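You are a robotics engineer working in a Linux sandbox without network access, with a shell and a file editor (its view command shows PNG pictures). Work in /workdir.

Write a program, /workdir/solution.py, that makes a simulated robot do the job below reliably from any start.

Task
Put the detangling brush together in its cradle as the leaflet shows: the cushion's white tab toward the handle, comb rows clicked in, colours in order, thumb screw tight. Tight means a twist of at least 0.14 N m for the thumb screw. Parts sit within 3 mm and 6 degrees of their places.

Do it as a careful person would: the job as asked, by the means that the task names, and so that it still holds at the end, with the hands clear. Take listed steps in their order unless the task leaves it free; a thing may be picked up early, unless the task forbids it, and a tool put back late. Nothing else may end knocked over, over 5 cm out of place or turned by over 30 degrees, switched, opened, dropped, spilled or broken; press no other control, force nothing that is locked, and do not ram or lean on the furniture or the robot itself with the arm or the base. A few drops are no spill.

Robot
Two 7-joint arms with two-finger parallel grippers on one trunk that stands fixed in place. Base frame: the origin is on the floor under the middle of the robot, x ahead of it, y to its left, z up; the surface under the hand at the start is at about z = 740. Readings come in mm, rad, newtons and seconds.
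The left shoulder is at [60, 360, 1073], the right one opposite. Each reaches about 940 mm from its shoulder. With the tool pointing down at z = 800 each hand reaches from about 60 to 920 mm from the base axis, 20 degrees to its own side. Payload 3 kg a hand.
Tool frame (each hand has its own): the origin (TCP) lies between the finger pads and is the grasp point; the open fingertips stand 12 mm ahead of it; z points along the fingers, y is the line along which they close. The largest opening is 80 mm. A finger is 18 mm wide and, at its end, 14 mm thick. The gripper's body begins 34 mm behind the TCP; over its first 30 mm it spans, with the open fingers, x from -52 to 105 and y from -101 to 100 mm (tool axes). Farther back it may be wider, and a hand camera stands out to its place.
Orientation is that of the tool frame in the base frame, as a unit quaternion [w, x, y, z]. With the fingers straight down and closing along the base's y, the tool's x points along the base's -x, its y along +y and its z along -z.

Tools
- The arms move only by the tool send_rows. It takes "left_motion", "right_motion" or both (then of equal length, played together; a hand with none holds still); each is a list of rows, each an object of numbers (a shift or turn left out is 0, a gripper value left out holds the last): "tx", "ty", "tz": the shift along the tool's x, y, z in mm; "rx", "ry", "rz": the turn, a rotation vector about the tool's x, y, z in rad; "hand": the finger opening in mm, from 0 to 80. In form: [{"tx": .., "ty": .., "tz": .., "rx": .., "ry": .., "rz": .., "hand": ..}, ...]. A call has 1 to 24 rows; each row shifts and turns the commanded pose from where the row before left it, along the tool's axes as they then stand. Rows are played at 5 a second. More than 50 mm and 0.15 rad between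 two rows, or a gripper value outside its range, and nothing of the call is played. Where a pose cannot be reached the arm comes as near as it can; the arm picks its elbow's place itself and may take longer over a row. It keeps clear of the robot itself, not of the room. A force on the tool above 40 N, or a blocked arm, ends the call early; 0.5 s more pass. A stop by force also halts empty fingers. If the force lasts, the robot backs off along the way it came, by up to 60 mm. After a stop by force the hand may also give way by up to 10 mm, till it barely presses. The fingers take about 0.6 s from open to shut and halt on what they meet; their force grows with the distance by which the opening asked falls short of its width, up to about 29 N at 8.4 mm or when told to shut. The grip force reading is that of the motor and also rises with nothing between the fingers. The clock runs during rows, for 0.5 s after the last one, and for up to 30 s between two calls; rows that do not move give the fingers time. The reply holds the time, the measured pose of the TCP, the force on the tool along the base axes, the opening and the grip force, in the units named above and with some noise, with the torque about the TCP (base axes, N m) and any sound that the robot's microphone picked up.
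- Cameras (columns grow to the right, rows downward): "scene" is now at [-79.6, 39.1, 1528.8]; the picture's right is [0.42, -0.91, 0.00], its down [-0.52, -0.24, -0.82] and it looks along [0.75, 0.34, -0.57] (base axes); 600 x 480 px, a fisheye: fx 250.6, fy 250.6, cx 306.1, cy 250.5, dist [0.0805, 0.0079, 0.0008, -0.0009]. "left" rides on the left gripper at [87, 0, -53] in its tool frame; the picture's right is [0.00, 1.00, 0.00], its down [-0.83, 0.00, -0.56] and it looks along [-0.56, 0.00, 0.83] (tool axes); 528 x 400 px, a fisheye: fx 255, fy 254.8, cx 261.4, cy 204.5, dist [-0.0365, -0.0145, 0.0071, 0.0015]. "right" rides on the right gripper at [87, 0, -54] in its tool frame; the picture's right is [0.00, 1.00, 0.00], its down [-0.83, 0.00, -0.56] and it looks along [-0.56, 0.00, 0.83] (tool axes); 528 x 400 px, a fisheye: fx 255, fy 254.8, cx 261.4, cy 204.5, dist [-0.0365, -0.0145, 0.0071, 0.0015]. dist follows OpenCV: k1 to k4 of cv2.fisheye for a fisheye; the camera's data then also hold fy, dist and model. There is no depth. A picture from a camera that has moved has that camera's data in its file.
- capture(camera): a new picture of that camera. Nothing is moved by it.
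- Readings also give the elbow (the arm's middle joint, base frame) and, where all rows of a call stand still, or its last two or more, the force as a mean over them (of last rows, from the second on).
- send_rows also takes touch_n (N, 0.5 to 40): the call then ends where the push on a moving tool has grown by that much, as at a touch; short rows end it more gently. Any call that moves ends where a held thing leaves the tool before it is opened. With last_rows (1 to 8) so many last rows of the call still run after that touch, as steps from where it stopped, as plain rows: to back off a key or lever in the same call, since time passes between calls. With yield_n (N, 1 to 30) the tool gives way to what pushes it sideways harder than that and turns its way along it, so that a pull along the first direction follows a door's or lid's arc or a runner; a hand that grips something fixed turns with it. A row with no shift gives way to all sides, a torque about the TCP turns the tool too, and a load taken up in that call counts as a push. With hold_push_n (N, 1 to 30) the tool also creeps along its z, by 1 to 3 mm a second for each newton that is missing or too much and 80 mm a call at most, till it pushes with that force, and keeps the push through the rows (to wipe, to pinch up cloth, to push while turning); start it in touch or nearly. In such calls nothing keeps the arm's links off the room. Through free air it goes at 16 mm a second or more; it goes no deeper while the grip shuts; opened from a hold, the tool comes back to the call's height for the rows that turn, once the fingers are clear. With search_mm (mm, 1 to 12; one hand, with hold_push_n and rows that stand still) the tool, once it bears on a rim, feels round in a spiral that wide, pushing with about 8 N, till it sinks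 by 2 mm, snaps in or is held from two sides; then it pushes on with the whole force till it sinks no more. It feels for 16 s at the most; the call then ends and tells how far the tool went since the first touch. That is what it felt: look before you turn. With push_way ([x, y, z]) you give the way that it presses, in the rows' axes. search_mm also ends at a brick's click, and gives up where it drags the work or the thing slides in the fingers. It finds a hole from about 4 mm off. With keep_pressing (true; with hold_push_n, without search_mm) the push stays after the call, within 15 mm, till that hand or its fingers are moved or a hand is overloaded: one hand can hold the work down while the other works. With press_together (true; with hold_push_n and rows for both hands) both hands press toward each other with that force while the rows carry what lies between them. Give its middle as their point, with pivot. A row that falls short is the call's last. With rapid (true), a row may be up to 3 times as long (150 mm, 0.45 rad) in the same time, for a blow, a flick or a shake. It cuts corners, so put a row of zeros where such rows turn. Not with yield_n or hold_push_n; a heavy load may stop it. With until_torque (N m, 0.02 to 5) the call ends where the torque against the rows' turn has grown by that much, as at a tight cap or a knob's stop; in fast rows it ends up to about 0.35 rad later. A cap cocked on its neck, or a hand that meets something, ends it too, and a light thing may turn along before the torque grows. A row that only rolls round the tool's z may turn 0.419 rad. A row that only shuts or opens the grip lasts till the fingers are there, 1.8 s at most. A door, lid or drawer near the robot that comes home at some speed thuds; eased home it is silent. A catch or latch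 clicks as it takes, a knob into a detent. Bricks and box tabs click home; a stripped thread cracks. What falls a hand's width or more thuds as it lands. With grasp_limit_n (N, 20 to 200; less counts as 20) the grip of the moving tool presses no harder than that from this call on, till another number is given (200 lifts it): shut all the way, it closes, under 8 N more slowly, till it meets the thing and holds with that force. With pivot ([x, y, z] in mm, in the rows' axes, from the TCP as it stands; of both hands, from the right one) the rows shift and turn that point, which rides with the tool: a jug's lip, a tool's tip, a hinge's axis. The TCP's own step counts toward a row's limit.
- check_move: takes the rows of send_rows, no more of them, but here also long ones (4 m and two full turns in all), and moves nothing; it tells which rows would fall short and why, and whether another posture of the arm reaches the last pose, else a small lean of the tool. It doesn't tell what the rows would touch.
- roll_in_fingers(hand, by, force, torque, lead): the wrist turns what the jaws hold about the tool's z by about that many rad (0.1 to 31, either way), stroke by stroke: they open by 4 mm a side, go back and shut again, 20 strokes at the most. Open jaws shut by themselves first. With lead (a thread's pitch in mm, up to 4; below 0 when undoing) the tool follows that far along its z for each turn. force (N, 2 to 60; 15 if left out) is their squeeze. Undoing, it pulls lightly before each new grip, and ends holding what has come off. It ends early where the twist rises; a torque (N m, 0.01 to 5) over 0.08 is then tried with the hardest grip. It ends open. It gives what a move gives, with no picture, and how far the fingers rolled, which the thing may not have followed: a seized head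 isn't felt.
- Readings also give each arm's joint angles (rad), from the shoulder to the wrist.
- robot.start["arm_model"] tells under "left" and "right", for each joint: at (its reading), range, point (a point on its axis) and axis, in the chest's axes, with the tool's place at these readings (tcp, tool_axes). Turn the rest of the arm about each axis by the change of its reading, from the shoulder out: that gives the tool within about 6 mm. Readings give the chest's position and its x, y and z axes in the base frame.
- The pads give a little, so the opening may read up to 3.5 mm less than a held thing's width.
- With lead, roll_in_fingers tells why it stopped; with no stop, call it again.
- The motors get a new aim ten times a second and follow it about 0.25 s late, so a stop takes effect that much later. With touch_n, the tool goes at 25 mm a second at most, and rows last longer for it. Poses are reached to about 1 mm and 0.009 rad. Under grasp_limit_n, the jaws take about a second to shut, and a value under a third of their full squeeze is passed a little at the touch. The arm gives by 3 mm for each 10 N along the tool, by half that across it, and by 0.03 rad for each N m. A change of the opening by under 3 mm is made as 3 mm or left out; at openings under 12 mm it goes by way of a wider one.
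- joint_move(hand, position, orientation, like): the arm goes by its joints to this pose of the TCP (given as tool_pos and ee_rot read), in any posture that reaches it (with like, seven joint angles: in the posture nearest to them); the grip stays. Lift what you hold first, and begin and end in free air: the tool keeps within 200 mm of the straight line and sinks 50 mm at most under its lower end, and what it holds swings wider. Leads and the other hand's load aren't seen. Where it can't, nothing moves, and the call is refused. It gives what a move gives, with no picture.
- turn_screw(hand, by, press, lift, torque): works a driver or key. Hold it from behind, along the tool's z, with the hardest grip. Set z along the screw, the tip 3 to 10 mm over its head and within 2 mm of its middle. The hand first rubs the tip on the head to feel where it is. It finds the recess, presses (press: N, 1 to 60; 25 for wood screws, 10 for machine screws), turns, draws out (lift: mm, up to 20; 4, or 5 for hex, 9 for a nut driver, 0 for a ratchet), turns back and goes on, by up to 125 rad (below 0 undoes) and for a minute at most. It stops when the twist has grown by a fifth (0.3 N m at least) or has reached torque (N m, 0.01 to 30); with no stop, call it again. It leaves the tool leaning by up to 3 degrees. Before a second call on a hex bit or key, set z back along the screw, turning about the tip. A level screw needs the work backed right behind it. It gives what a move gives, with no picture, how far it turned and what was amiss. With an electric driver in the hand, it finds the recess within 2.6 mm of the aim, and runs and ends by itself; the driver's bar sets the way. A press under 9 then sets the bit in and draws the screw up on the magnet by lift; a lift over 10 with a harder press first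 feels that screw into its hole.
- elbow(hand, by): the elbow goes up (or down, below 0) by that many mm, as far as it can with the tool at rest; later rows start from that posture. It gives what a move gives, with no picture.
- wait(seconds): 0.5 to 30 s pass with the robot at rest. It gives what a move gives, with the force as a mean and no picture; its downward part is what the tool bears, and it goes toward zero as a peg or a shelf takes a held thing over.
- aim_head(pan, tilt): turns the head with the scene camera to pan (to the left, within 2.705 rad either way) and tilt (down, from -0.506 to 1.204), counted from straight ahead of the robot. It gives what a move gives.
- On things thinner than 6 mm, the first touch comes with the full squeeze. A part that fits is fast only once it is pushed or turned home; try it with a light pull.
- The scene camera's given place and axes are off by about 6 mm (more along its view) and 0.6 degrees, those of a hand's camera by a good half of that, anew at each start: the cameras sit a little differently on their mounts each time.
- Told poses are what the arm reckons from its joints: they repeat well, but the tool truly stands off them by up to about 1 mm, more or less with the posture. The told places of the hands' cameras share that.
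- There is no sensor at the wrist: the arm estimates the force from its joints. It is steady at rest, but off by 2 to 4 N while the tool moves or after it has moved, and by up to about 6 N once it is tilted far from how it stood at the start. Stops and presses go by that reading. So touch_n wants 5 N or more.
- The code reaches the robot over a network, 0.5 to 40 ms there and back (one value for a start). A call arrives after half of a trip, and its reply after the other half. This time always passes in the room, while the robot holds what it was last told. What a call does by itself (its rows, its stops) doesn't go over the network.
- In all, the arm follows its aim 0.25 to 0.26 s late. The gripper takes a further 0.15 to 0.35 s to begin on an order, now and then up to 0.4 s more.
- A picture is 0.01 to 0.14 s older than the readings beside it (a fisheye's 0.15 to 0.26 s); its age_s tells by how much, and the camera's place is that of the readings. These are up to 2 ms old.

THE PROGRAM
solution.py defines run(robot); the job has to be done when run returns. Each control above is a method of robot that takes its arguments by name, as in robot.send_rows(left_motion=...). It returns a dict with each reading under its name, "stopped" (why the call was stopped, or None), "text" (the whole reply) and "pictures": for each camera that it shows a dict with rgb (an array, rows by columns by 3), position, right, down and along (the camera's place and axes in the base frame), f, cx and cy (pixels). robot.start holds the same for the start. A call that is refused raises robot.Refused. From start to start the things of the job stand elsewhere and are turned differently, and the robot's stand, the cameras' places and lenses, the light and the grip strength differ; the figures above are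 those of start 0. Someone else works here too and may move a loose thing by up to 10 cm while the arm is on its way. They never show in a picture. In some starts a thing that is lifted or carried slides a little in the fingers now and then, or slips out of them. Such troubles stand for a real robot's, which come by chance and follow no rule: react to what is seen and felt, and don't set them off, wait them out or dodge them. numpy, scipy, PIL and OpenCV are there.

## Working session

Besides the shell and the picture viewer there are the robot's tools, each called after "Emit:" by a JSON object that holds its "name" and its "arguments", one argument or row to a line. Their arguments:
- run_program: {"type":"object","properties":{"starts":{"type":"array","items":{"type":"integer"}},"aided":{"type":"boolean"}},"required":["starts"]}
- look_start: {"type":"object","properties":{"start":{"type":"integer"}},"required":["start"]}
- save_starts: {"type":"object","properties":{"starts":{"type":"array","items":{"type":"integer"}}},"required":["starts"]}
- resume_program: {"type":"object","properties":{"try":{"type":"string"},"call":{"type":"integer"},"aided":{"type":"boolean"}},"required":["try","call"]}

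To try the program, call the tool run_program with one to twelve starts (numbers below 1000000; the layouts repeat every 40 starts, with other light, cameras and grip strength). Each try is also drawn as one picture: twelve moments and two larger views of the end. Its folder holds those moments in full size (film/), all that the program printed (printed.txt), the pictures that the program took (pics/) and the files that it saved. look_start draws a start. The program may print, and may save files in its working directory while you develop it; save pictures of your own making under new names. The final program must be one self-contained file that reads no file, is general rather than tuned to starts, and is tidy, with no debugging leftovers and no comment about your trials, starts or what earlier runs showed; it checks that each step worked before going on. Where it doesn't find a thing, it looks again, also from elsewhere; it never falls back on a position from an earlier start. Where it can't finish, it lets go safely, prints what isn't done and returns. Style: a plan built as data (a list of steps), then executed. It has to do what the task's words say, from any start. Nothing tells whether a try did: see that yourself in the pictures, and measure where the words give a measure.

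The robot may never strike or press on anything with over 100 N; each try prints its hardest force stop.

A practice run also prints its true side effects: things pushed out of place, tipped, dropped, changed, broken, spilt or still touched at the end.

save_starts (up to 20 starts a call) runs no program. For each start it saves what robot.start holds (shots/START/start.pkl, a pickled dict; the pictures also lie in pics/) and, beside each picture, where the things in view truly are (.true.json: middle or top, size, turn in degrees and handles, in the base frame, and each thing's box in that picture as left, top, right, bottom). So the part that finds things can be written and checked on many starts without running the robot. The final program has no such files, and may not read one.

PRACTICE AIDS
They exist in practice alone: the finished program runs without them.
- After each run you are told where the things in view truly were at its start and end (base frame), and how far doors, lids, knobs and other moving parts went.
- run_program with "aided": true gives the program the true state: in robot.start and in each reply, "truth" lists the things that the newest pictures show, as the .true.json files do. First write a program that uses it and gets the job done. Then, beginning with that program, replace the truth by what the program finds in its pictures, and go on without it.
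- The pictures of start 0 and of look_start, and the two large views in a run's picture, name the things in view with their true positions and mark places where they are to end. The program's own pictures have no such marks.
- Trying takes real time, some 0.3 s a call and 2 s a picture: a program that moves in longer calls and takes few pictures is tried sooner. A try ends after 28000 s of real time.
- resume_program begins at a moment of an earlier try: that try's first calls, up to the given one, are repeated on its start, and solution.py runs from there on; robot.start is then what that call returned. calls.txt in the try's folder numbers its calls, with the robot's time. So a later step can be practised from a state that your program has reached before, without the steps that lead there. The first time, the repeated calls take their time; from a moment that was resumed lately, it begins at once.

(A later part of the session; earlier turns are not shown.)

```bash
cd /workdir; cat dev/src/d_vision* dev/src/e_arm*
```

```text
# ---------------------------------------------------------------- pictures

WOOD = np.array([188.0, 156.0, 112.0])      # every picture is balanced so that the table has this colour

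BAND = 10.0                                 # width of the border round a thing that should not have its tone

# tone: middle and half width of the hue, then the ranges of saturation and value
TONES = {
    'red': (3, 11, (0.42, 1.5), (0.12, 2.0)),
    'orange': (23, 8, (0.64, 1.5), (0.42, 2.0)),
    'yellow': (49, 9, (0.48, 1.5), (0.20, 2.0)),
    'green': (112, 40, (0.22, 1.5), (0.10, 2.0)),
    'blue': (213, 32, (0.22, 1.5), (0.12, 2.0)),
    'pink': (-20, 16, (0.24, 0.75), (0.15, 2.0)),
    'purple': (277, 30, (0.14, 1.5), (0.08, 2.0)),
    'brown': (21, 8, (0.30, 0.80), (0.05, 0.62)),
    'black': (0, 400, (-1.0, 0.32), (-1.0, 0.40)),
    'white': (0, 400, (-1.0, 0.23), (0.45, 2.0)),
    'steel': (0, 400, (-1.0, 0.30), (0.10, 2.0)),
    'shaded pink': (-10, 22, (0.24, 0.85), (0.03, 2.0)),
    'shaded steel': (0, 400, (-1.0, 0.45), (0.10, 0.62)),
    'wood': (34, 9, (0.20, 0.68), (0.25, 2.0)),
}


def ramp(values, width):
    return np.clip(values / width + 0.5, 0, 1)


def sample(image, pixels):
    """Values of an image at fractional pixels."""
    if not pixels.size:
        return np.zeros(pixels.shape[:-1] + image.shape[2:])
    flat = pixels.reshape(1, -1, 2).astype(np.float32)
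    parts = [cv2.remap(image, flat[:, start:start + 30000], None, cv2.INTER_LINEAR, borderMode=cv2.BORDER_REPLICATE)[0]
             for start in range(0, flat.shape[1], 30000)]
    return np.concatenate(parts).reshape(pixels.shape[:-1] + image.shape[2:])


class View:
    """One picture of a hand camera. `mount` is that camera's correction, shared by all its views."""

    def __init__(self, picture, tool, opening, mount):
        self.lens = picture
        self.tool, self.opening, self.mount = tool, opening, mount
        axes = np.column_stack([picture['right'], picture['down'], picture['along']])
        self.told = pose(picture['position'], Rotation.from_matrix(axes).as_matrix())
        self.clear = self.clear_pixels()
        self.rgb = self.balanced(np.asarray(picture['rgb'], np.float32))
        self.hsv = cv2.cvtColor(cv2.GaussianBlur(self.rgb, (0, 0), 0.6) / 255, cv2.COLOR_RGB2HSV)
        self.smooth = cv2.GaussianBlur(np.sqrt(self.rgb + 6) * 16, (0, 0), 0.6)
        self.maps = {}

    def camera(self, mount=None):
        return self.told @ small_pose(self.mount if mount is None else mount)

    def project(self, points, mount=None):
        local = apply(inverse(self.camera(mount)), points)
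        spread = np.maximum(np.hypot(local[..., 0], local[..., 1]), 1e-9)
        angle = np.minimum(np.arctan2(spread, local[..., 2]), 1.5)
        bent = angle * np.polyval([*self.lens['dist'][::-1], 1.0], angle ** 2) / spread
        return np.stack([self.lens['cx'] + self.lens['f'] * bent * local[..., 0],
                         self.lens['cy'] + self.lens['fy'] * bent * local[..., 1]], -1)

    def ground(self, pixels, height):
        """Where the rays through these pixels meet a level plane."""
        flat = (np.asarray(pixels, float) - (self.lens['cx'], self.lens['cy'])) / (self.lens['f'], self.lens['fy'])
        bent = np.maximum(np.linalg.norm(flat, axis=-1, keepdims=True), 1e-9)
        angle = bent
        for _ in range(5):
            angle = bent / np.polyval([*self.lens['dist'][::-1], 1.0], angle ** 2)
        camera = self.camera()
        rays = np.concatenate([flat / bent * np.sin(angle), np.cos(angle)], -1) @ camera[:3, :3].T
        return camera[:3, 3] + rays * (height - camera[2, 3]) / np.minimum(rays[..., 2:], -1e-3)

    def paint(self, image, corners, value=1):
        """Fill the outlines of convex bodies, each given by its corners in the base frame."""
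        for points in corners:
            pixels = np.clip(self.project(points), -2000, 2000)
            cv2.fillConvexPoly(image, cv2.convexHull(np.round(pixels * 16).astype(np.int32)), value, shift=4)
        return image

    def clear_pixels(self):
        """1 where the picture shows the room and not the lens's rim, the gripper or its fingers."""
        rows, columns = self.lens['rgb'].shape[:2]
        v, u = np.mgrid[:rows, :columns]
        u, v = (u - self.lens['cx']) / self.lens['f'], (v - self.lens['cy']) / self.lens['f']
        clear = ((np.hypot(u, v) < 0.99) & (v < 0.66 - 0.28 * u ** 2)).astype(np.uint8)
        pieces = [shell(np.subtract(low, 0.6), np.add(high, 0.6), 50) + LEFT * self.opening / 2 for low, high in FINGER]
        return self.paint(clear, [apply(self.tool, piece * (1, side, 1)) for piece in pieces for side in (-1, 1)], 0)

    def balanced(self, rgb):
        hsv = cv2.cvtColor(rgb / 255, cv2.COLOR_RGB2HSV)
        wood = (self.clear > 0) & (np.abs(hsv[..., 0] - 36) < 11) & (np.abs(hsv[..., 1] - 0.42) < 0.2) & (hsv[..., 2] > 0.25)
        return rgb * (WOOD / np.median(rgb[wood], axis=0)).astype(np.float32) if wood.sum() > 2000 else rgb

    def likeness(self, tone):
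        """From 0 to 1, how much each pixel has this tone."""
        if tone not in self.maps:
            hue, width, (pale, vivid), (dark, bright) = TONES[tone]
            h, s, v = cv2.split(self.hsv)
            if pale > 0.4:      # glare pales a vivid colour, but brightens it as well
                s = s * np.clip(1.45 * v, 1.0, 1.2)
            self.maps[tone] = (ramp(width - np.abs(wrap(h - hue)), 6) * ramp(s - pale, 0.12) * ramp(vivid - s, 0.12)
                               * ramp(v - dark, 0.12) * ramp(bright - v, 0.12)).astype(np.float32)
        return self.maps[tone]

    def shows(self, pixels):
        inside = ((pixels > 1) & (pixels < np.array(self.clear.shape[::-1]) - 2)).all(-1)
        return inside & (sample(self.clear, pixels) > 0)


class Thing:
    """A shape at a pose. `slack` is how far a fit may move it: three shifts and three turns along `axes`."""

    def __init__(self, shape, where, slack=None, axes=LEVEL):
        self.shape, self.pose, self.axes = shape, where, axes
        self.slack = None if slack is None else np.array(slack, float)

    @property
    def middle(self):
        return apply(self.pose, self.shape.box.mean(0))

    def corners(self):
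        return [apply(self.pose, points) for points in self.shape.corners]

    def skin(self, every=1):
        return apply(self.pose, self.shape.skin[0][::every])

    def distance(self, points):
        return self.shape.distance(apply(inverse(self.pose), points))

    def hides(self, points, eye):
        local = inverse(self.pose)
        starts = apply(local, points)
        return self.shape.blocks_rays(starts, unit(apply(local, eye) - starts), near=1.0)

    def overlap(self, view):
        """From 0 to 1, how well the outline covers a patch of the thing's tone; None if it is out of view."""
        pixels = view.project(apply(self.pose, self.shape.body))
        if view.shows(pixels).mean() < 0.6:
            return None
        scale = view.lens['f'] / np.linalg.norm(view.camera()[:3, 3] - self.middle)
        inside, band = stamp(pixels[:, ::-1], view.clear.shape, self.shape.spacing / 2 * scale, BAND * scale)
        band *= 1 - cv2.dilate(inside, np.ones((3, 3), np.uint8), iterations=round(1.5 * scale))
        like = view.likeness(self.shape.tone) * view.clear
        return float((like * inside).sum() / ((inside * view.clear).sum() + 1.5 * (like * band).sum()))

    def support(self, view, others=()):
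        """From 0 to 1, the share of the thing's visible edges that the view bears out."""
        points, _, found, weight = match_edges(view, self, others, 1.5)
        misses = np.linalg.norm(view.project(apply(self.pose, points)) - found, axis=1)
        return float(((weight > 0.08) & (misses < 1.0)).sum() / max(len(points), 20))

    def marks(self, view):
        """From 0 to 1, how well the view shows the thing's pieces of another tone where they should be."""
        points, tones = self.shape.skin
        marked = tones != self.shape.tone
        if not marked.any():
            return 0.0
        points = apply(self.pose, points[marked])
        pixels = view.project(points[~self.hides(points, view.camera()[:3, 3])])
        return float((sample(view.likeness(tones[marked][0]), pixels) * view.shows(pixels)).sum() / (len(pixels) + 20))


def stamp(spots, size, spacing, width):
    """Masks of the area that these spots dot and of a band round it."""
    spots = np.round(spots).astype(int)
    spots = spots[((spots >= 0) & (spots < size)).all(1)]
    inside = np.zeros(size, np.uint8)
    inside[spots[:, 0], spots[:, 1]] = 1
    close, wide = (np.ones((2 * round(reach) + 1,) * 2, np.uint8) for reach in (spacing / 2 + 0.2, width))
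    inside = cv2.morphologyEx(inside, cv2.MORPH_CLOSE, close)
    return inside.astype(np.float32), (cv2.dilate(inside, wide) - inside).astype(np.float32)


def sightings(view, shape, rest, centre, spans, grain, turns):
    """Slide and turn a shape's outline over the surface at `centre`: (overlap, pose), the best first."""
    points = apply(resting(shape, rest, np.zeros(3)), shape.body)
    level = points[:, 2].mean()
    cells = lattice(*[np.arange(-span, span, grain) for span in spans], level)
    pixels = view.project(centre + cells)
    like = sample(view.likeness(shape.tone), pixels) * view.shows(pixels)
    if like.sum() * grain ** 2 < 80:
        return []
    sight = view.camera()[:3, 3] - centre
    parallax = (level - points[:, 2:]) * sight[:2] / sight[2]
    size = int((np.linalg.norm(points[:, :2], axis=1).max() + np.abs(parallax).max() + BAND) / grain) + 1
    found = []
    for yaw in range(0, 360, turns):
        spots = (points[:, :2] @ turn('z', yaw)[:2, :2].T + parallax) / grain + size
        inside, band = stamp(spots, (2 * size + 1,) * 2, shape.spacing / 2 / grain, BAND / grain)
        covered, spilt = (cv2.filter2D(like, -1, mask, borderType=cv2.BORDER_CONSTANT) for mask in (inside, band))
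        overlap = covered / (inside.sum() + spilt)
        for _ in range(3):
            best = np.unravel_index(overlap.argmax(), overlap.shape)
            found.append((float(overlap[best]), resting(shape, turn('z', yaw) @ rest, centre + cells[best] * (1, 1, 0))))
            cv2.circle(overlap, tuple(map(int, best[::-1])), size, 0, -1)
    return ranked(found)


def ranked(entries):
    return sorted(entries, key=lambda entry: -entry[0])


def distinct(entries, differ, count):
    """The best few entries that differ from all better ones."""
    taken = []
    for entry in ranked(entries):
        if len(taken) < count and all(differ(entry, other) for other in taken):
            taken.append(entry)
    return taken


def match_edges(view, thing, others, reach):
    """Look across each visible edge of a thing for the step in the picture.

    Returns the edge points (own frame), their normals and found places in the picture, and a weight each.
    """
    eye = view.camera()[:3, 3]
    points, tangents, across, owner, rim = thing.shape.visible_edges(apply(inverse(thing.pose), eye))
    world = apply(thing.pose, points)
    pixels = view.project(world)
    along = unit(view.project(apply(thing.pose, points + 0.2 * tangents)) - pixels)
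    normals = along[:, ::-1] * (1, -1)
    outward = view.project(apply(thing.pose, points + 0.2 * across)) - pixels
    normals *= np.where((normals * outward).sum(1) < 0, -1, 1)[:, None]
    keep = view.shows(pixels + 2 * normals) & view.shows(pixels - 2 * normals)
    for other in others:
        keep[keep] = ~other.hides(world[keep], eye)
    points, pixels, along, normals, owner, rim = (c[keep] for c in (points, pixels, along, normals, owner, rim))
    if not len(points):
        return points, normals, pixels, np.zeros(0)

    offsets = np.arange(-reach - 2.5, reach + 2.6, 0.5)
    grid = (pixels[:, None, None] + offsets[None, :, None, None] * normals[:, None, None]
            + np.array([-1.0, 0, 1])[None, None, :, None] * along[:, None, None])
    profile = sample(view.smooth, grid).mean(2)
    step = np.linalg.norm(profile[:, 2:] - profile[:, :-2], axis=2)
    tones = np.array([block.tone for block in thing.shape.blocks])[owner]
    like = np.zeros(profile.shape[:2])
    for tone in set(tones):
        like[tones == tone] = sample(view.likeness(tone), grid[tones == tone]).mean(2)
    before, middle, after = step[:, 2:-4], step[:, 3:-3], step[:, 4:-2]
    inner, outer = like[:, :-8], like[:, 8:]
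    fits = np.where(rim[:, None], np.clip(inner - outer, 0, 1) + 0.05 * inner, 0.5 * np.maximum(inner, outer) + 0.05)
    places = offsets[4:-4]
    score = ((middle >= before) & (middle > after)) * middle / (middle + 12) * fits
    best = (score * np.exp(-0.5 * (places / reach) ** 2)).argmax(1)
    pick = np.arange(len(best)), best
    bend = np.minimum(before[pick] - 2 * middle[pick] + after[pick], -1e-6)
    found = places[best] + 0.25 * np.clip((before[pick] - after[pick]) / bend, -1, 1)
    return points, normals, pixels + found[:, None] * normals, score[pick]


def fit(thing, views, others=(), reaches=(5, 3, 2, 1.5), mount_slack=None):
    """Move a thing till its edges lie on those in the views; with `mount_slack`, the camera's mount too."""
    start, mount = thing.pose, views[0].mount
    slack = np.concatenate([thing.slack, mount_slack or []])
    state = np.concatenate([np.zeros(6), mount if mount_slack else []])
    probes = np.diag([0.01] * 3 + [1e-4] * 3)

    def misses(view, points, normals, found, step=0.0, shift=0.0):
        placed = apply(nudged(start, state[:6] + step, thing.axes), points)
        return ((view.project(placed, view.mount + shift) - found) * normals).sum(1)

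    for reach in reaches:
        matches = [(view, *match_edges(view, thing, others, reach)) for view in views]
        for _ in range(3):
            matrix, vector = np.diag(slack ** -2.0), -state / slack ** 2
            for *match, weight in matches:
                miss = misses(*match)
                slopes = [(misses(*match, step=probe) - miss) / probe.sum() for probe in probes]
                if mount_slack:
                    slopes += [(misses(*match, shift=probe) - miss) / probe.sum() for probe in probes]
                trusted = np.array(slopes) * weight / (1 + (miss / (0.4 * reach)) ** 2) ** 2
                matrix += trusted @ np.transpose(slopes)
                vector -= trusted @ miss
            state += np.linalg.solve(matrix, vector)
            if mount_slack:
                mount[:] = state[6:]
        thing.pose = nudged(start, state[:6], thing.axes)
    return thing

# ---------------------------------------------------------------- arms

DOWN = np.diag([-1.0, 1.0, -1.0])       # fingers straight down, camera toward the robot
ROW_SHIFT, ROW_TURN, ROWS_PER_CALL = 45.0, 0.14, 24
ROW_KEYS = 'tx', 'ty', 'tz', 'rx', 'ry', 'rz'
REST = [{'tx': 0.0}]


def upright(position, yaw, tilt=0.0):
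    """Tool pose with the fingers down; `tilt` leans it about its y so that the camera rises."""
    return pose(position, turn('z', yaw) @ DOWN @ turn('y', tilt))


def yaw_and_lean(rotation):
    """A tool orientation as a yaw in degrees followed by a lean (rotation vector, base axes)."""
    axis = np.cross(-UP, rotation[:, 2])
    lean = unit(axis) * np.arctan2(np.linalg.norm(axis), -rotation[2, 2])
    return heading(Rotation.from_rotvec(-lean).apply(-rotation[:, 0])), lean


class Stopped(Exception):
    """A step did not work out; the text says what was seen or felt."""


class Arm:
    """One arm with its gripper and camera."""

    def __init__(self, robot, name, readings):
        self.robot, self.name, self.readings = robot, name, readings
        self.side = 1 if name == 'left' else -1
        self.shoulder = np.array(robot.start['chest position']) + robot.start['arm_model'][name]['point'][0]
        self.mount = np.zeros(6)
        self.aim, self.doubt = self.tool, 1.0
        self.clicks = 0     # how many snaps have been heard

    @property
    def tool(self):
        w, x, y, z = self.readings[self.name + '_ee_rot']
        return pose(self.readings[self.name + '_tool_pos'], Rotation.from_quat([x, y, z, w]).as_matrix())

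    @property
    def opening(self):
        return self.readings[self.name + '_opening']

    @property
    def downward(self):
        """The way down, in the tool's axes."""
        return list(map(float, -self.aim[2, :3]))

    def call(self, control, **arguments):
        """A control after which the commanded pose is taken from the readings."""
        reply = getattr(self.robot, control)(**arguments)
        self.readings.update(reply)
        self.aim, self.doubt = self.tool, 1.0
        self.clicks += any(line.startswith('heard') and 'snap' in line for line in reply['text'].splitlines())
        return reply

    def send(self, rows, **options):
        """Play rows in as many calls as they need; the last reply is returned.

        The joints move in steps, so the tool stands a little off its commanded pose. That pose is
        therefore followed through the rows and drawn only gradually toward the readings.
        """
        for start in range(0, len(rows), ROWS_PER_CALL):
            batch, aim, doubt = rows[start:start + ROWS_PER_CALL], self.aim, self.doubt
            for row in batch:
                aim = aim @ small_pose([row.get(key, 0.0) for key in ROW_KEYS])
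            doubt += (gap(aim, self.aim)[0] / 300) ** 2
            reply = self.call('send_rows', **{self.name + '_motion': batch}, **options)
            if reply['stopped'] or 'hold_push_n' in options:
                break
            if not near(aim, self.tool, 2.5, 2.5):      # the arm may still be on its way
                self.call('send_rows', **{self.name + '_motion': REST * 3})
            if near(aim, self.tool, 2.5, 2.5):
                gain = doubt / (doubt + 1)
                self.aim, self.doubt = aim @ small_pose(gain * pose_step(inverse(aim) @ self.tool)), gain
        return reply

    def twist(self, tool):
        """The wrist's turn from the arm's plane in degrees, on the side on which the joint allows it."""
        offset = yaw_and_lean(tool[:3, :3])[0] - heading(tool[:3, 3] - self.shoulder)
        return wrap(offset + 45 * self.side) - 45 * self.side

    def reaches(self, tool, spare=6.0):
        """Whether a pose lies well within the arm's stretch and the wrist's turn."""
        flange = tool[:3, 3] - 207 * tool[:3, 2] - self.shoulder
        along = flange @ tool[:3, 2]
        stretch = np.hypot(along, np.sqrt(max(flange @ flange - along ** 2, 0)) - 88)
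        lean = np.degrees(np.linalg.norm(yaw_and_lean(tool[:3, :3])[1]))
        return stretch < 719 - spare and abs(self.twist(tool) + 45 * self.side) < 149 - lean

    def path(self, start, goal, step):
        """Poses along a straight line from `start` on, with the wrist turning the way its joint allows."""
        leans = [yaw_and_lean(end[:3, :3])[1] for end in (start, goal)]
        yaws = [self.twist(end) + heading(end[:3, 3] - self.shoulder) for end in (start, goal)]
        swing = np.hypot(np.radians(yaws[1] - yaws[0]), np.linalg.norm(leans[1] - leans[0]))
        count = int(max(1, np.ceil(gap(start, goal)[0] / step), np.ceil(1.1 * swing / ROW_TURN)))
        return [pose(start[:3, 3] + share * (goal[:3, 3] - start[:3, 3]),
                     Rotation.from_rotvec(leans[0] + share * (leans[1] - leans[0])).as_matrix()
                     @ turn('z', yaws[0] + share * (yaws[1] - yaws[0])) @ DOWN)
                for share in np.linspace(0, 1, count + 1)]

    def move(self, goal, opening=None, step=ROW_SHIFT, rest=0, **options):
        """Go to a tool pose on a straight line."""
        path = self.path(self.aim, goal, step)
        rows = [dict(zip(ROW_KEYS, map(float, pose_step(inverse(last) @ here)))) for last, here in zip(path, path[1:])]
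        if opening is not None:
            rows[0]['hand'] = float(opening)
        return self.send(rows + REST * rest, **options)

    def go(self, goal, **options):
        """A move that is to meet nothing."""
        stopped = self.move(goal, **options)['stopped']
        if stopped:
            raise Stopped(f'the {self.name} arm was stopped: {stopped}')

    def grip(self, opening, **options):
        return self.send([{'hand': float(opening)}] + REST * 2, **options)

    def look(self):
        picture = self.robot.capture(camera=self.name)['pictures'][self.name]
        return View(picture, self.tool, self.opening, self.mount)
```

```bash
cd /workdir; cat dev/src/f_bench*
```

```text
# ---------------------------------------------------------------- the bench

ON_TABLE = [4, 4, 0.01, 1e-4, 1e-4, 0.15]       # slack of a thing that lies flat
PROPPED = [4, 4, 4, 0.15, 0.15, 0.15]           # slack of a thing that may lean on another
WORK_AREA = (330, 430)                          # half spans round the brush in which parts are sought
CLOSE = 260.0                                   # nearness from which a view shows how a part lies
LEAST_OVERLAP = 0.35
LEAFLET_LEAN = 33.0                             # degrees from upright

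Sighting = namedtuple('Sighting', 'merit overlap pose views')
NOT_SEEN = Sighting(0.0, 0.0, None, [])


class Part(Thing):
    """A thing of the kit. Its pose is None while it is in a hand or isn't found."""

    def __init__(self, name):
        self.name, self.kind = name, KIT[name]
        super().__init__(self.kind.shape, None)
        self.views = []         # the closest views of it since it last moved
        self.sure = False       # whether it has been seen from close by, or put down, since
        self.fitted = False
        self.failed = []        # grasps that didn't work, in its own frame
        self.place = None       # where it was last known to be
        self.missing = False    # whether a search for it was in vain

    def forget(self):
        if self.pose is not None:
            self.place = self.middle
        self.pose, self.views, self.sure = None, [], False

    @property
    def rest(self):
        return nearest_rest(self.kind, self.pose)


def nearness(view, point):
    """The distance from which a view shows a point, counting a slanting look as farther."""
    sight = view.camera()[:3, 3] - point
    return np.linalg.norm(sight) ** 1.5 / max(sight[2], 1.0) ** 0.5 if view.shows(view.project([point]))[0] else np.inf


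def closest(views, point):
    """The three views that show a point best, less those that are much worse than the first."""
    views = sorted(views, key=lambda view: nearness(view, point))[:3]
    return [view for view in views if nearness(view, point) < 2.5 * nearness(views[0], point)]


class Bench:
    """What the pictures have told of the table: the kit, the leaflet behind it and other things."""

    def __init__(self):
        self.table = TABLE_HEIGHT
        self.parts = {name: Part(name) for name in KIT}
        self.back = self.parts['brush back']
        self.leaflet = None                                     # a point of its foot and the way behind it
        self.clutter, self.large = np.zeros((0, 2)), np.zeros(0, bool)
        self.wood = None                                        # outline of the wooden top

    def things(self, *without):
        """All that has a known place, but for those named."""
        known = [part for part in self.parts.values() if part.pose is not None and part not in without]
        return known + [Thing(CRADLE, self.back.pose)] * (self.back in known)

    def loose(self):
        return [part for part in self.parts.values() if part.kind.seat and not part.fitted]

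    def surface(self, part):
        return self.table + (BACK.box[0, 2] if part is self.back else 0.0)

    def home(self, part):
        return self.parts[part.kind.seat].pose @ part.kind.home

    def on_brush(self, part):
        """Whether a loose part lies over the brush's head or the hole for the screw."""
        x, y, z = apply(inverse(self.back.pose), part.skin(5)).T
        return bool(((z > POCKET_FLOOR - 2) & ((np.abs(x) < 53) & (np.abs(y) < 29) | (np.hypot(x - SCREW_HOLE, y) < 18))).any())

    def before_leaflet(self, points):
        """How far points lie before the foot of the leaflet."""
        return np.inf if self.leaflet is None else (self.leaflet[0] - points[..., :2]) @ self.leaflet[1]

    def on_wood(self, point):
        """How far a point lies inside the wooden top."""
        return cv2.pointPolygonTest(self.wood, (float(point[0]), float(point[1])), True)

    def settled(self, part, guess, views, reaches):
        """A guess at a part's pose fitted to views: flat on the table and, where it meets something, leaning too."""
        others = self.things(part)
        flat = fit(Thing(part.shape, laid_flat(part.kind, guess, self.surface(part)), ON_TABLE), views, others, reaches)
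        depth = -min([other.distance(flat.skin(5)).min() for other in others] if part in self.loose() else [99])
        fits = [flat] if depth < 2 else []
        if depth > -0.5:
            leaning = fit(Thing(part.shape, guess, PROPPED), views, others, reaches)
            leaning.pose = shifted(leaning.pose, UP * max(0.0, self.table - leaning.skin(5)[:, 2].min()))
            fits.append(leaning)
        return fits

    def identify(self, part, views, place, guesses=()):
        """The likeliest pose of a part near a place, by the first view and any others that agree with it."""
        view, others = views[0], self.things(part)
        close = nearness(view, place) < CLOSE
        span = np.ptp(part.shape.box, axis=0).max() / 2 + 30
        centre = np.array([*place[:2], self.surface(part)])
        found = ranked(entry for rest, count in zip(part.kind.rests, (3, 2, 2) if close else (2, 1))
                       for entry in distinct(sightings(view, part.shape, rest, centre, (span, span), span / 40, 6),
                                             lambda a, b: gap(nearest_twin(part.kind, a[1], b[1]), b[1])[1] > 40, count))
        guesses = [*guesses, *(guess for overlap, guess in found if overlap > max(0.2, 0.7 * found[0][0]))]

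        def judged(thing, used):
            overlap = thing.overlap(view) or 0.0
            agreement = np.mean([thing.overlap(other) or 0.0 for other in used[1:]] or [0.4])
            rest = nearest_rest(part.kind, thing.pose)
            merit = (overlap + close * thing.support(view, others) + 0.5 * thing.marks(view) + 0.4 * agreement
                     - 0.1 * (rest.number > 0) - 0.05 * (rest.degrees > 0.1))
            return Sighting(merit, overlap, rest.pose, used)

        trials = ranked(judged(thing, [view]) for guess in guesses
                        for thing in self.settled(part, guess, [view], (6, 4, 2.5, 1.5)))
        if len(views) > 1:
            trials += [judged(thing, views) for trial in trials[:4]
                       for thing in self.settled(part, trial.pose, views, (5, 3, 2, 1.5))]
        return ranked(trials + [NOT_SEEN])[0]

    def likelihood(self, part, place):
        """Less than 1 for a place where something else would explain a patch of the part's tone."""
        alike = [thing for thing in self.things(part) if thing.shape.tone == part.shape.tone]
        taken = (any(thing.distance(place[None])[0] < 10 for thing in alike)
                 or (np.linalg.norm(self.clutter[self.large] - place[:2], axis=1) < 8).any())
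        return 0.0 if self.before_leaflet(place) < 0 else 0.55 if taken else 1.0

    def find(self, part, views, centre=None, spans=WORK_AREA):
        """Seek a part in these views, the newest last; its pose is None if they don't show it."""
        centre = np.array([*(self.back.middle if centre is None else centre)[:2], self.surface(part)])
        found = [(overlap, np.append(apply(guess, part.shape.box.mean(0))[:2], centre[2])) for view in views
                 for overlap, guess in sightings(view, part.shape, part.kind.rests[0], centre, spans, 3.0, 15)
                 if overlap > 0.15]
        found = ranked((overlap * self.likelihood(part, place), place) for overlap, place in found)
        trials = [(LEAST_OVERLAP, NOT_SEEN)]
        for overlap, place in distinct(found, lambda a, b: np.linalg.norm(a[1] - b[1]) > 30, 3):
            gone = [index for index, view in enumerate(views) if self.shows_empty(view, part, place)]
            since = closest(views[max(gone, default=-1) + 1:], place)
            if since and overlap > 0.6 * found[0][0]:
                sighting = self.identify(part, since, place)
                trials.append((sighting.overlap * self.likelihood(part, place), sighting))
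        part.forget()
        _, _, part.pose, part.views = ranked(trials)[0][1]
        return part.pose is not None

    def in_sight(self, view, points, *without):
        """Whether a view shows most of these points, with nothing in the way."""
        seen = view.shows(view.project(points))
        for thing in self.things(*without):
            seen[seen] = ~thing.hides(points[seen], view.camera()[:3, 3])
        return seen.mean() > 0.7

    def shows_empty(self, view, part, place):
        """Whether a view has a clear sight of a place and shows none of the part's tone there."""
        span = min(np.ptp(part.shape.box, axis=0)[1], 60) / 2 + 4
        points = place + lattice(*[np.linspace(-span, span, 12)] * 2, 6).reshape(-1, 3)
        return (nearness(view, place) < 700 and self.in_sight(view, points, part)
                and sample(view.likeness(part.shape.tone), view.project(points)).mean() < 0.03)

    def observe(self, view, target=None):
        """Bring the loose parts up to date with a new view; it was aimed at the target."""
        for part in self.loose():
            if part.pose is None or part is not target and not self.in_sight(view, part.skin(60), part):
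                continue
            distance, overlap = nearness(view, part.middle), part.overlap(view)
            if distance > 2 * CLOSE or overlap is None:
                continue
            best = min([nearness(other, part.middle) for other in part.views], default=0.0)
            if part is target or distance < min(CLOSE, 0.7 * best) or overlap < (0.3 if distance < CLOSE else 0.1):
                earlier = [other for other in closest(part.views + [view], part.middle) if other is not view]
                sighting = self.identify(part, [view] + earlier[:2], part.middle, [part.pose])
                if sighting.overlap < LEAST_OVERLAP:
                    self.find(part, [view], part.middle, (140, 140))
                else:
                    part.sure &= near(sighting.pose, part.rest.pose, 5, 360) or part is target
                    part.pose, part.views = sighting.pose, sighting.views

    def refit_brush(self, view, *before):
        """Fit the brush and what lies in it to a close view; `before` are things that hide some of it."""
        for part in (self.back, self.parts['cushion'], self.parts['frame']):
            if part is self.back or part.fitted:
                part.pose, play, reaches = (part.pose, 3.0, (4, 2.5, 1.5)) if part is self.back else (self.home(part), 1.2, (2, 1.5))
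                others = self.things(part) + list(before)
                seen = fit(Thing(part.shape, part.pose, ON_TABLE), [view], others, reaches)
                if seen.support(view, others) > 0.3 and near(seen.pose, part.pose, play, 1.5):
                    part.pose = seen.pose

    def sits(self, part, view):
        """Whether a view shows a part at the pose that it is believed to have."""
        others = self.things(part)
        seen = fit(Thing(part.shape, part.pose, [2, 2, 2, 0.05, 0.05, 0.05]), [view], others, (4, 2.5, 1.5))
        return seen.support(view, others) > 0.3 and near(seen.pose, part.pose, 3, 5)

    def find_leaflet(self, views):
        """Find the line behind the brush at which the wood gives way to white paper."""
        best = 0.0
        for yaw in np.arange(-8.0, 8.1, 1.0):
            axes = turn('z', yaw) @ self.back.pose[:3, :3]
            points = self.back.pose[:3, 3] + lattice(np.arange(-130, 131, 10), np.arange(150, 360), 0) @ axes.T
            paper, count = 0.0, 1e-6
            for view in views:
                pixels = view.project(points)
                seen = view.shows(pixels)
                paper += (seen * sample(view.likeness('white') - view.likeness('wood'), pixels)).sum(0)
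                count += seen.sum(0)
            rise = np.convolve(paper / count, np.r_[np.ones(6), -np.ones(6)], 'valid')
            if rise.max() > best:
                best, self.leaflet = rise.max(), (points[len(points) // 2, rise.argmax() + 5, :2], axes[:2, 1])

    def find_clutter(self, views):
        """Note the wooden top, the spots that coloured things outside the kit take up, and which are large."""
        points = lattice(np.arange(-280, 300, 4), np.arange(-560, 560, 4), 0) + [*self.back.middle[:2], self.table]
        foreign, wood, count = 0.0, 0.0, 1e-6
        for view in views:
            known = view.paint(np.zeros_like(view.clear), [c for thing in self.things() for c in thing.corners()])
            vivid = ramp(view.hsv[..., 1] - 0.33, 0.1) * ramp(view.hsv[..., 2] - 0.12, 0.1) * (1 - view.likeness('wood'))
            pixels = view.project(points)
            seen = view.shows(pixels)
            foreign += seen * sample(vivid * (1 - cv2.dilate(known, np.ones((7, 7), np.uint8))), pixels)
            wood += seen * sample(view.likeness('wood') * (view.hsv[..., 2] > 0.45), pixels)
            count += seen
        self.wood = cv2.convexHull(points[ndimage.binary_opening(wood / count > 0.6, np.ones((9, 9)))][:, :2].astype(np.float32))
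        taken = ndimage.binary_opening((foreign / count > 0.55) & (self.before_leaflet(points) > 0), np.ones((3, 3)))
        labels, _ = ndimage.label(ndimage.binary_closing(taken, np.ones((3, 3))))
        self.clutter, self.large = points[labels > 0][:, :2], np.bincount(labels.ravel())[labels[labels > 0]] > 170

    def take_stock(self, views):
        """Find all that isn't yet known in views of the whole table."""
        if self.leaflet is None:
            self.find_leaflet(views)
        for parts in ([self.parts['rack'], self.parts['holder']], self.loose()):
            for part in parts:
                if part.pose is None:
                    self.find(part, views)
            self.find_clutter(views)
```

```bash
cd /workdir; cat dev/src/g_plan*
```

```text
# ---------------------------------------------------------------- choosing the next move

LOW_CLUTTER, TALL_CLUTTER = 42.0, 150.0     # heights taken for things outside the kit; large ones may be tall
MARGINS = 5.0, 3.5, 2.5, 1.5                # room on each side of a finger, the most wished for first
PITCHES = 0, 10, -10, 20, -20, 30, -30
TIP_FROM, TIP_TO = 51, -35                  # the pitches between which the hand can tip a part on the table
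STEEP_YAWS = 90, 75, 105, 60, 120           # the right hand's yaws at such a pitch
STAGE, SIDING = (-170, -130), (-150, 160)   # from the brush: where parts are turned, and where they are put aside

# A move takes a part by `grasp` (the tool's pose in the part's frame) from the pose `origin` to the pose `goal`.
Move = namedtuple('Move', 'purpose part arm grasp width margin origin goal')


class Relief:
    """A height map of the table with these things on it, in cells of a millimetre."""
    SIZE = np.array([800, 1500])

    def __init__(self, bench, things, large=LOW_CLUTTER):
        self.origin = bench.back.middle[:2] - self.SIZE / 2
        heights = np.zeros(self.SIZE, np.float32)
        np.maximum.at(heights, self.cells(bench.clutter), np.where(bench.large, large, LOW_CLUTTER))
        heights = cv2.dilate(heights, np.ones((7, 7), np.uint8))
        behind = 6 - bench.before_leaflet(np.moveaxis(np.indices(self.SIZE), 0, -1) + self.origin)
        heights = np.maximum(heights, behind / np.tan(np.radians(LEAFLET_LEAN))).astype(np.float32) + bench.table
        for thing in things:
            points = thing.skin()
            np.maximum.at(heights, self.cells(points), points[:, 2] + 1)
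        self.maps = {0: heights}

    def cells(self, points):
        return tuple(np.clip(np.round(points[..., :2] - self.origin), 0, self.SIZE - 1).astype(int).T)

    def clearance(self, points, margin):
        """The least height of these points over whatever lies within `margin` of them."""
        if margin not in self.maps:
            span = np.arange(-int(margin), int(margin) + 1)
            self.maps[margin] = cv2.dilate(self.maps[0], (np.hypot(span, span[:, None]) <= margin).astype(np.uint8))
        return float((points[:, 2] - self.maps[margin][self.cells(points)]).min())

    def room(self, tool, opening, margin):
        """How far the hand could sink from this pose."""
        return min(self.clearance(apply(tool, finger_points(opening)), margin),
                   self.clearance(apply(tool, GRIPPER_POINTS), max(margin, 8)))


def grasp_pose(where, hold, flip, pitch):
    """The tool's pose for a hold from above on a part at `where`; None if the hold's line is too steep."""
    across = flip * where[:3, :3] @ hold.axis
    if abs(across[2]) > 0.5:
        return None
    ahead = unit(np.cross(UP, across))
    down = np.cross(ahead, across)
    rotation = np.column_stack([ahead, across, down]) @ turn('y', pitch)
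    touch = rotation @ (-9 * np.clip(pitch / 40, -1, 1), 0, 12)
    lowest = max(rotation @ (side * 9, 0, 12) @ down for side in (-1, 1))
    return pose(apply(where, hold.point) - touch + down * (touch @ down - lowest + hold.depth), rotation)


class Planner:
    """Finds the move that brings one part nearer to its place, with the other things lying as they do now."""

    def __init__(self, bench, arms, part, *without):
        self.bench, self.arms, self.part, self.kind = bench, arms, part, part.kind
        self.others = bench.things(part, *without)
        self.relief = Relief(bench, self.others)

    @cached_property
    def loose_relief(self):
        return Relief(self.bench, [thing for thing in self.others if thing in self.bench.loose()])

    def grasps(self, where, holds, pitches):
        """The ways to take the part at `where` that have reach and room, the best first, as moves with no goal."""
        options = []
        for hold, flip, pitch in product(holds, (1, -1), pitches):
            tool = grasp_pose(where, hold, flip, pitch)
            steep = pitch > max(PITCHES)
            if tool is None or steep and abs(wrap(yaw_and_lean(tool[:3, :3])[0] - STEEP_YAWS[0])) > 40:
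                continue
            grasp = inverse(where) @ tool
            cost = hold.cost + 0.25 * abs(pitch) + 15 * sum(near(grasp, other, 6, 15) for other in self.part.failed)
            for number, arm in enumerate(self.arms[:1] if steep else self.arms):
                if arm.reaches(tool):
                    handy = cost + 4 * number + abs(arm.twist(tool) + 45 * arm.side) / 90
                    options += [(3 * margin - handy, Move(None, self.part, arm, grasp, hold.width, margin, where, None))
                                for margin in (MARGINS[:1] if steep else MARGINS)]
        return (move for _, move in ranked(options) if self.has_room(where, move, move.margin))

    def has_room(self, where, move, margin):
        return self.relief.room(where @ move.grasp, move.width + 2 * move.margin, margin) > 0.5

    def fitting(self, where):
        """Straight into its seat, with the camera over the brush's handle if the part allows."""
        rest = nearest_rest(self.kind, where)
        if rest.number != self.kind.ready or rest.degrees > 12:
            return None
        homes = [self.bench.home(self.part) @ pose(rotation=twin) for twin in twins(self.kind.symmetry)]
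        for move in self.grasps(where, [self.kind.hold], [self.kind.pitch]):
            goal = max(homes, key=lambda home: (home @ move.grasp)[:3, 0] @ self.bench.back.pose[:3, 0])
            tool = goal @ move.grasp
            if tool[2, 2] < -0.7 and move.arm.reaches(tool) and self.loose_relief.room(tool, move.width + 8, 3.5) > 0.5:
                return move._replace(purpose='fit', goal=goal)

    def tipping(self, where):
        """A quarter turn about the line of the fingers, toward the way of lying from which it is fitted."""
        now = nearest_rest(self.kind, where)
        if now.number == self.kind.ready or now.degrees > 12:
            return None
        place = [*apply(where, self.kind.shape.box.mean(0))[:2], self.bench.table]
        for move in self.grasps(where, [hold for hold in self.kind.holds if hold.cost < 15], [TIP_FROM]):
            turned = (where @ move.grasp)[:3, :3] @ turn('y', TIP_TO - TIP_FROM) @ move.grasp[:3, :3].T
            goal = resting(self.kind.shape, turned, place)
            then, tool = nearest_rest(self.kind, goal), goal @ move.grasp
            if (then.degrees < 8 and then.number in {self.kind.ready, 0} - {now.number}
                    and move.arm.reaches(tool) and self.relief.room(tool, move.width + 16, move.margin) > 0.5):
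                return move._replace(purpose='tip', goal=goal)

    def onward(self, where):
        return self.fitting(where) or self.tipping(where)

    def free_poses(self, where, offset):
        """Poses on free wood near an offset from the brush, lying as at `where`, those with most room first."""
        wished = self.bench.back.pose[:3, 3] + [*offset, 0]
        places = (wished + lattice(np.arange(-60, 101, 20), np.arange(-160, 161, 20), 0)).reshape(-1, 3)
        free = cv2.distanceTransform((self.relief.maps[0] < self.bench.table + 1).astype(np.uint8), cv2.DIST_L2, 3)
        merits = np.minimum(free[self.relief.cells(places)], 125) - 0.15 * np.linalg.norm(places - wished, axis=1)
        entries = [(merit, place) for merit, place in zip(merits, places) if self.bench.on_wood(place) > 50]
        rest = nearest_rest(self.kind, where)
        yaws = STEEP_YAWS if self.kind.symmetry < 360 else (-90, -45, -135, 0, 180)
        poses = [resting(self.kind.shape, turn('z', yaw) @ self.kind.rests[rest.number], place) @ inverse(rest.pose) @ where
                 for _, place in distinct(entries, lambda a, b: np.linalg.norm(a[1] - b[1]) > 30, 8) for yaw in yaws]
        return [goal for goal in poses if self.relief.clearance(apply(goal, self.kind.shape.skin[0]), 8) > -1]

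    def placing(self, moves, goals):
        """The first of these moves that can end at one of these poses, or a few mm over it."""
        for move, goal in ((move, goal) for move in moves for goal in goals):
            if move.arm.reaches(goal @ move.grasp):
                room = self.relief.room(goal @ move.grasp, move.width + 10, MARGINS[0])
                if room > -5:
                    return move._replace(purpose='shift', goal=shifted(goal, UP * max(0.0, 1 - room)))

    def shifting(self, offset):
        """To a free place, if possible one from which it can go on."""
        goals = self.free_poses(self.part.pose, offset)
        handy = [goal for goal in goals if self.onward(goal)] if offset == STAGE else []
        return self.placing(self.grasps(self.part.pose, self.kind.holds, PITCHES), handy or goals)

    def dragging(self):
        """Over the table under the shut fingertips, to a place where there is room to take it."""
        where, skin = self.part.pose, self.part.skin()
        top = skin[skin[:, 2] > skin[:, 2].max() - 1.5]
        spot = apply(inverse(where), top[np.linalg.norm(top - top.mean(0), axis=1).argmin()])
        presses = [Hold(spot, turn('z', yaw) @ LEFT @ where[:3, :3], 0, 0, 0) for yaw in range(0, 180, 15)]
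        presses = list(islice(self.grasps(where, presses, PITCHES), 20))
        for length, way in product((30, 55, 80), range(0, 360, 30)):
            path = [shifted(where, turn('z', way) @ AHEAD * by) for by in range(length, 0, -5)]
            if (all(self.relief.clearance(apply(step, self.kind.shape.skin[0]), 1.5) > -1.5 for step in path)
                    and self.bench.on_wood(path[0][:3, 3]) > 25
                    and any(move.margin == MARGINS[0] and self.has_room(path[0], move, 10)
                            for move in self.grasps(path[0], self.kind.holds, PITCHES[:3]))):
                for move in presses:
                    if all(move.arm.reaches(step @ move.grasp) and self.has_room(step, move, move.margin) for step in path):
                        return move._replace(purpose='drag', goal=path[0])

    def best(self):
        return self.onward(self.part.pose) or self.shifting(STAGE)


def next_move(bench, arms, part):
    """A move for the part, or one that first takes away what lies on it, on its seat or in the fingers' way."""
    others = [other for other in bench.loose() if other is not part and other.pose is not None]
    distances = {other: part.distance(other.skin(5)).min() for other in others}
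    for other in others:
        if distances[other] < 1 and other.rest.degrees > 5 or bench.on_brush(other):
            move = Planner(bench, arms, other).shifting(SIDING)
            if move:
                return move
    move = Planner(bench, arms, part).best()
    for other in sorted(others, key=distances.get):
        if move is None and distances[other] < 60 and Planner(bench, arms, part, other).best():
            move = Planner(bench, arms, other).shifting(SIDING)
    return move or Planner(bench, arms, part).dragging()
```

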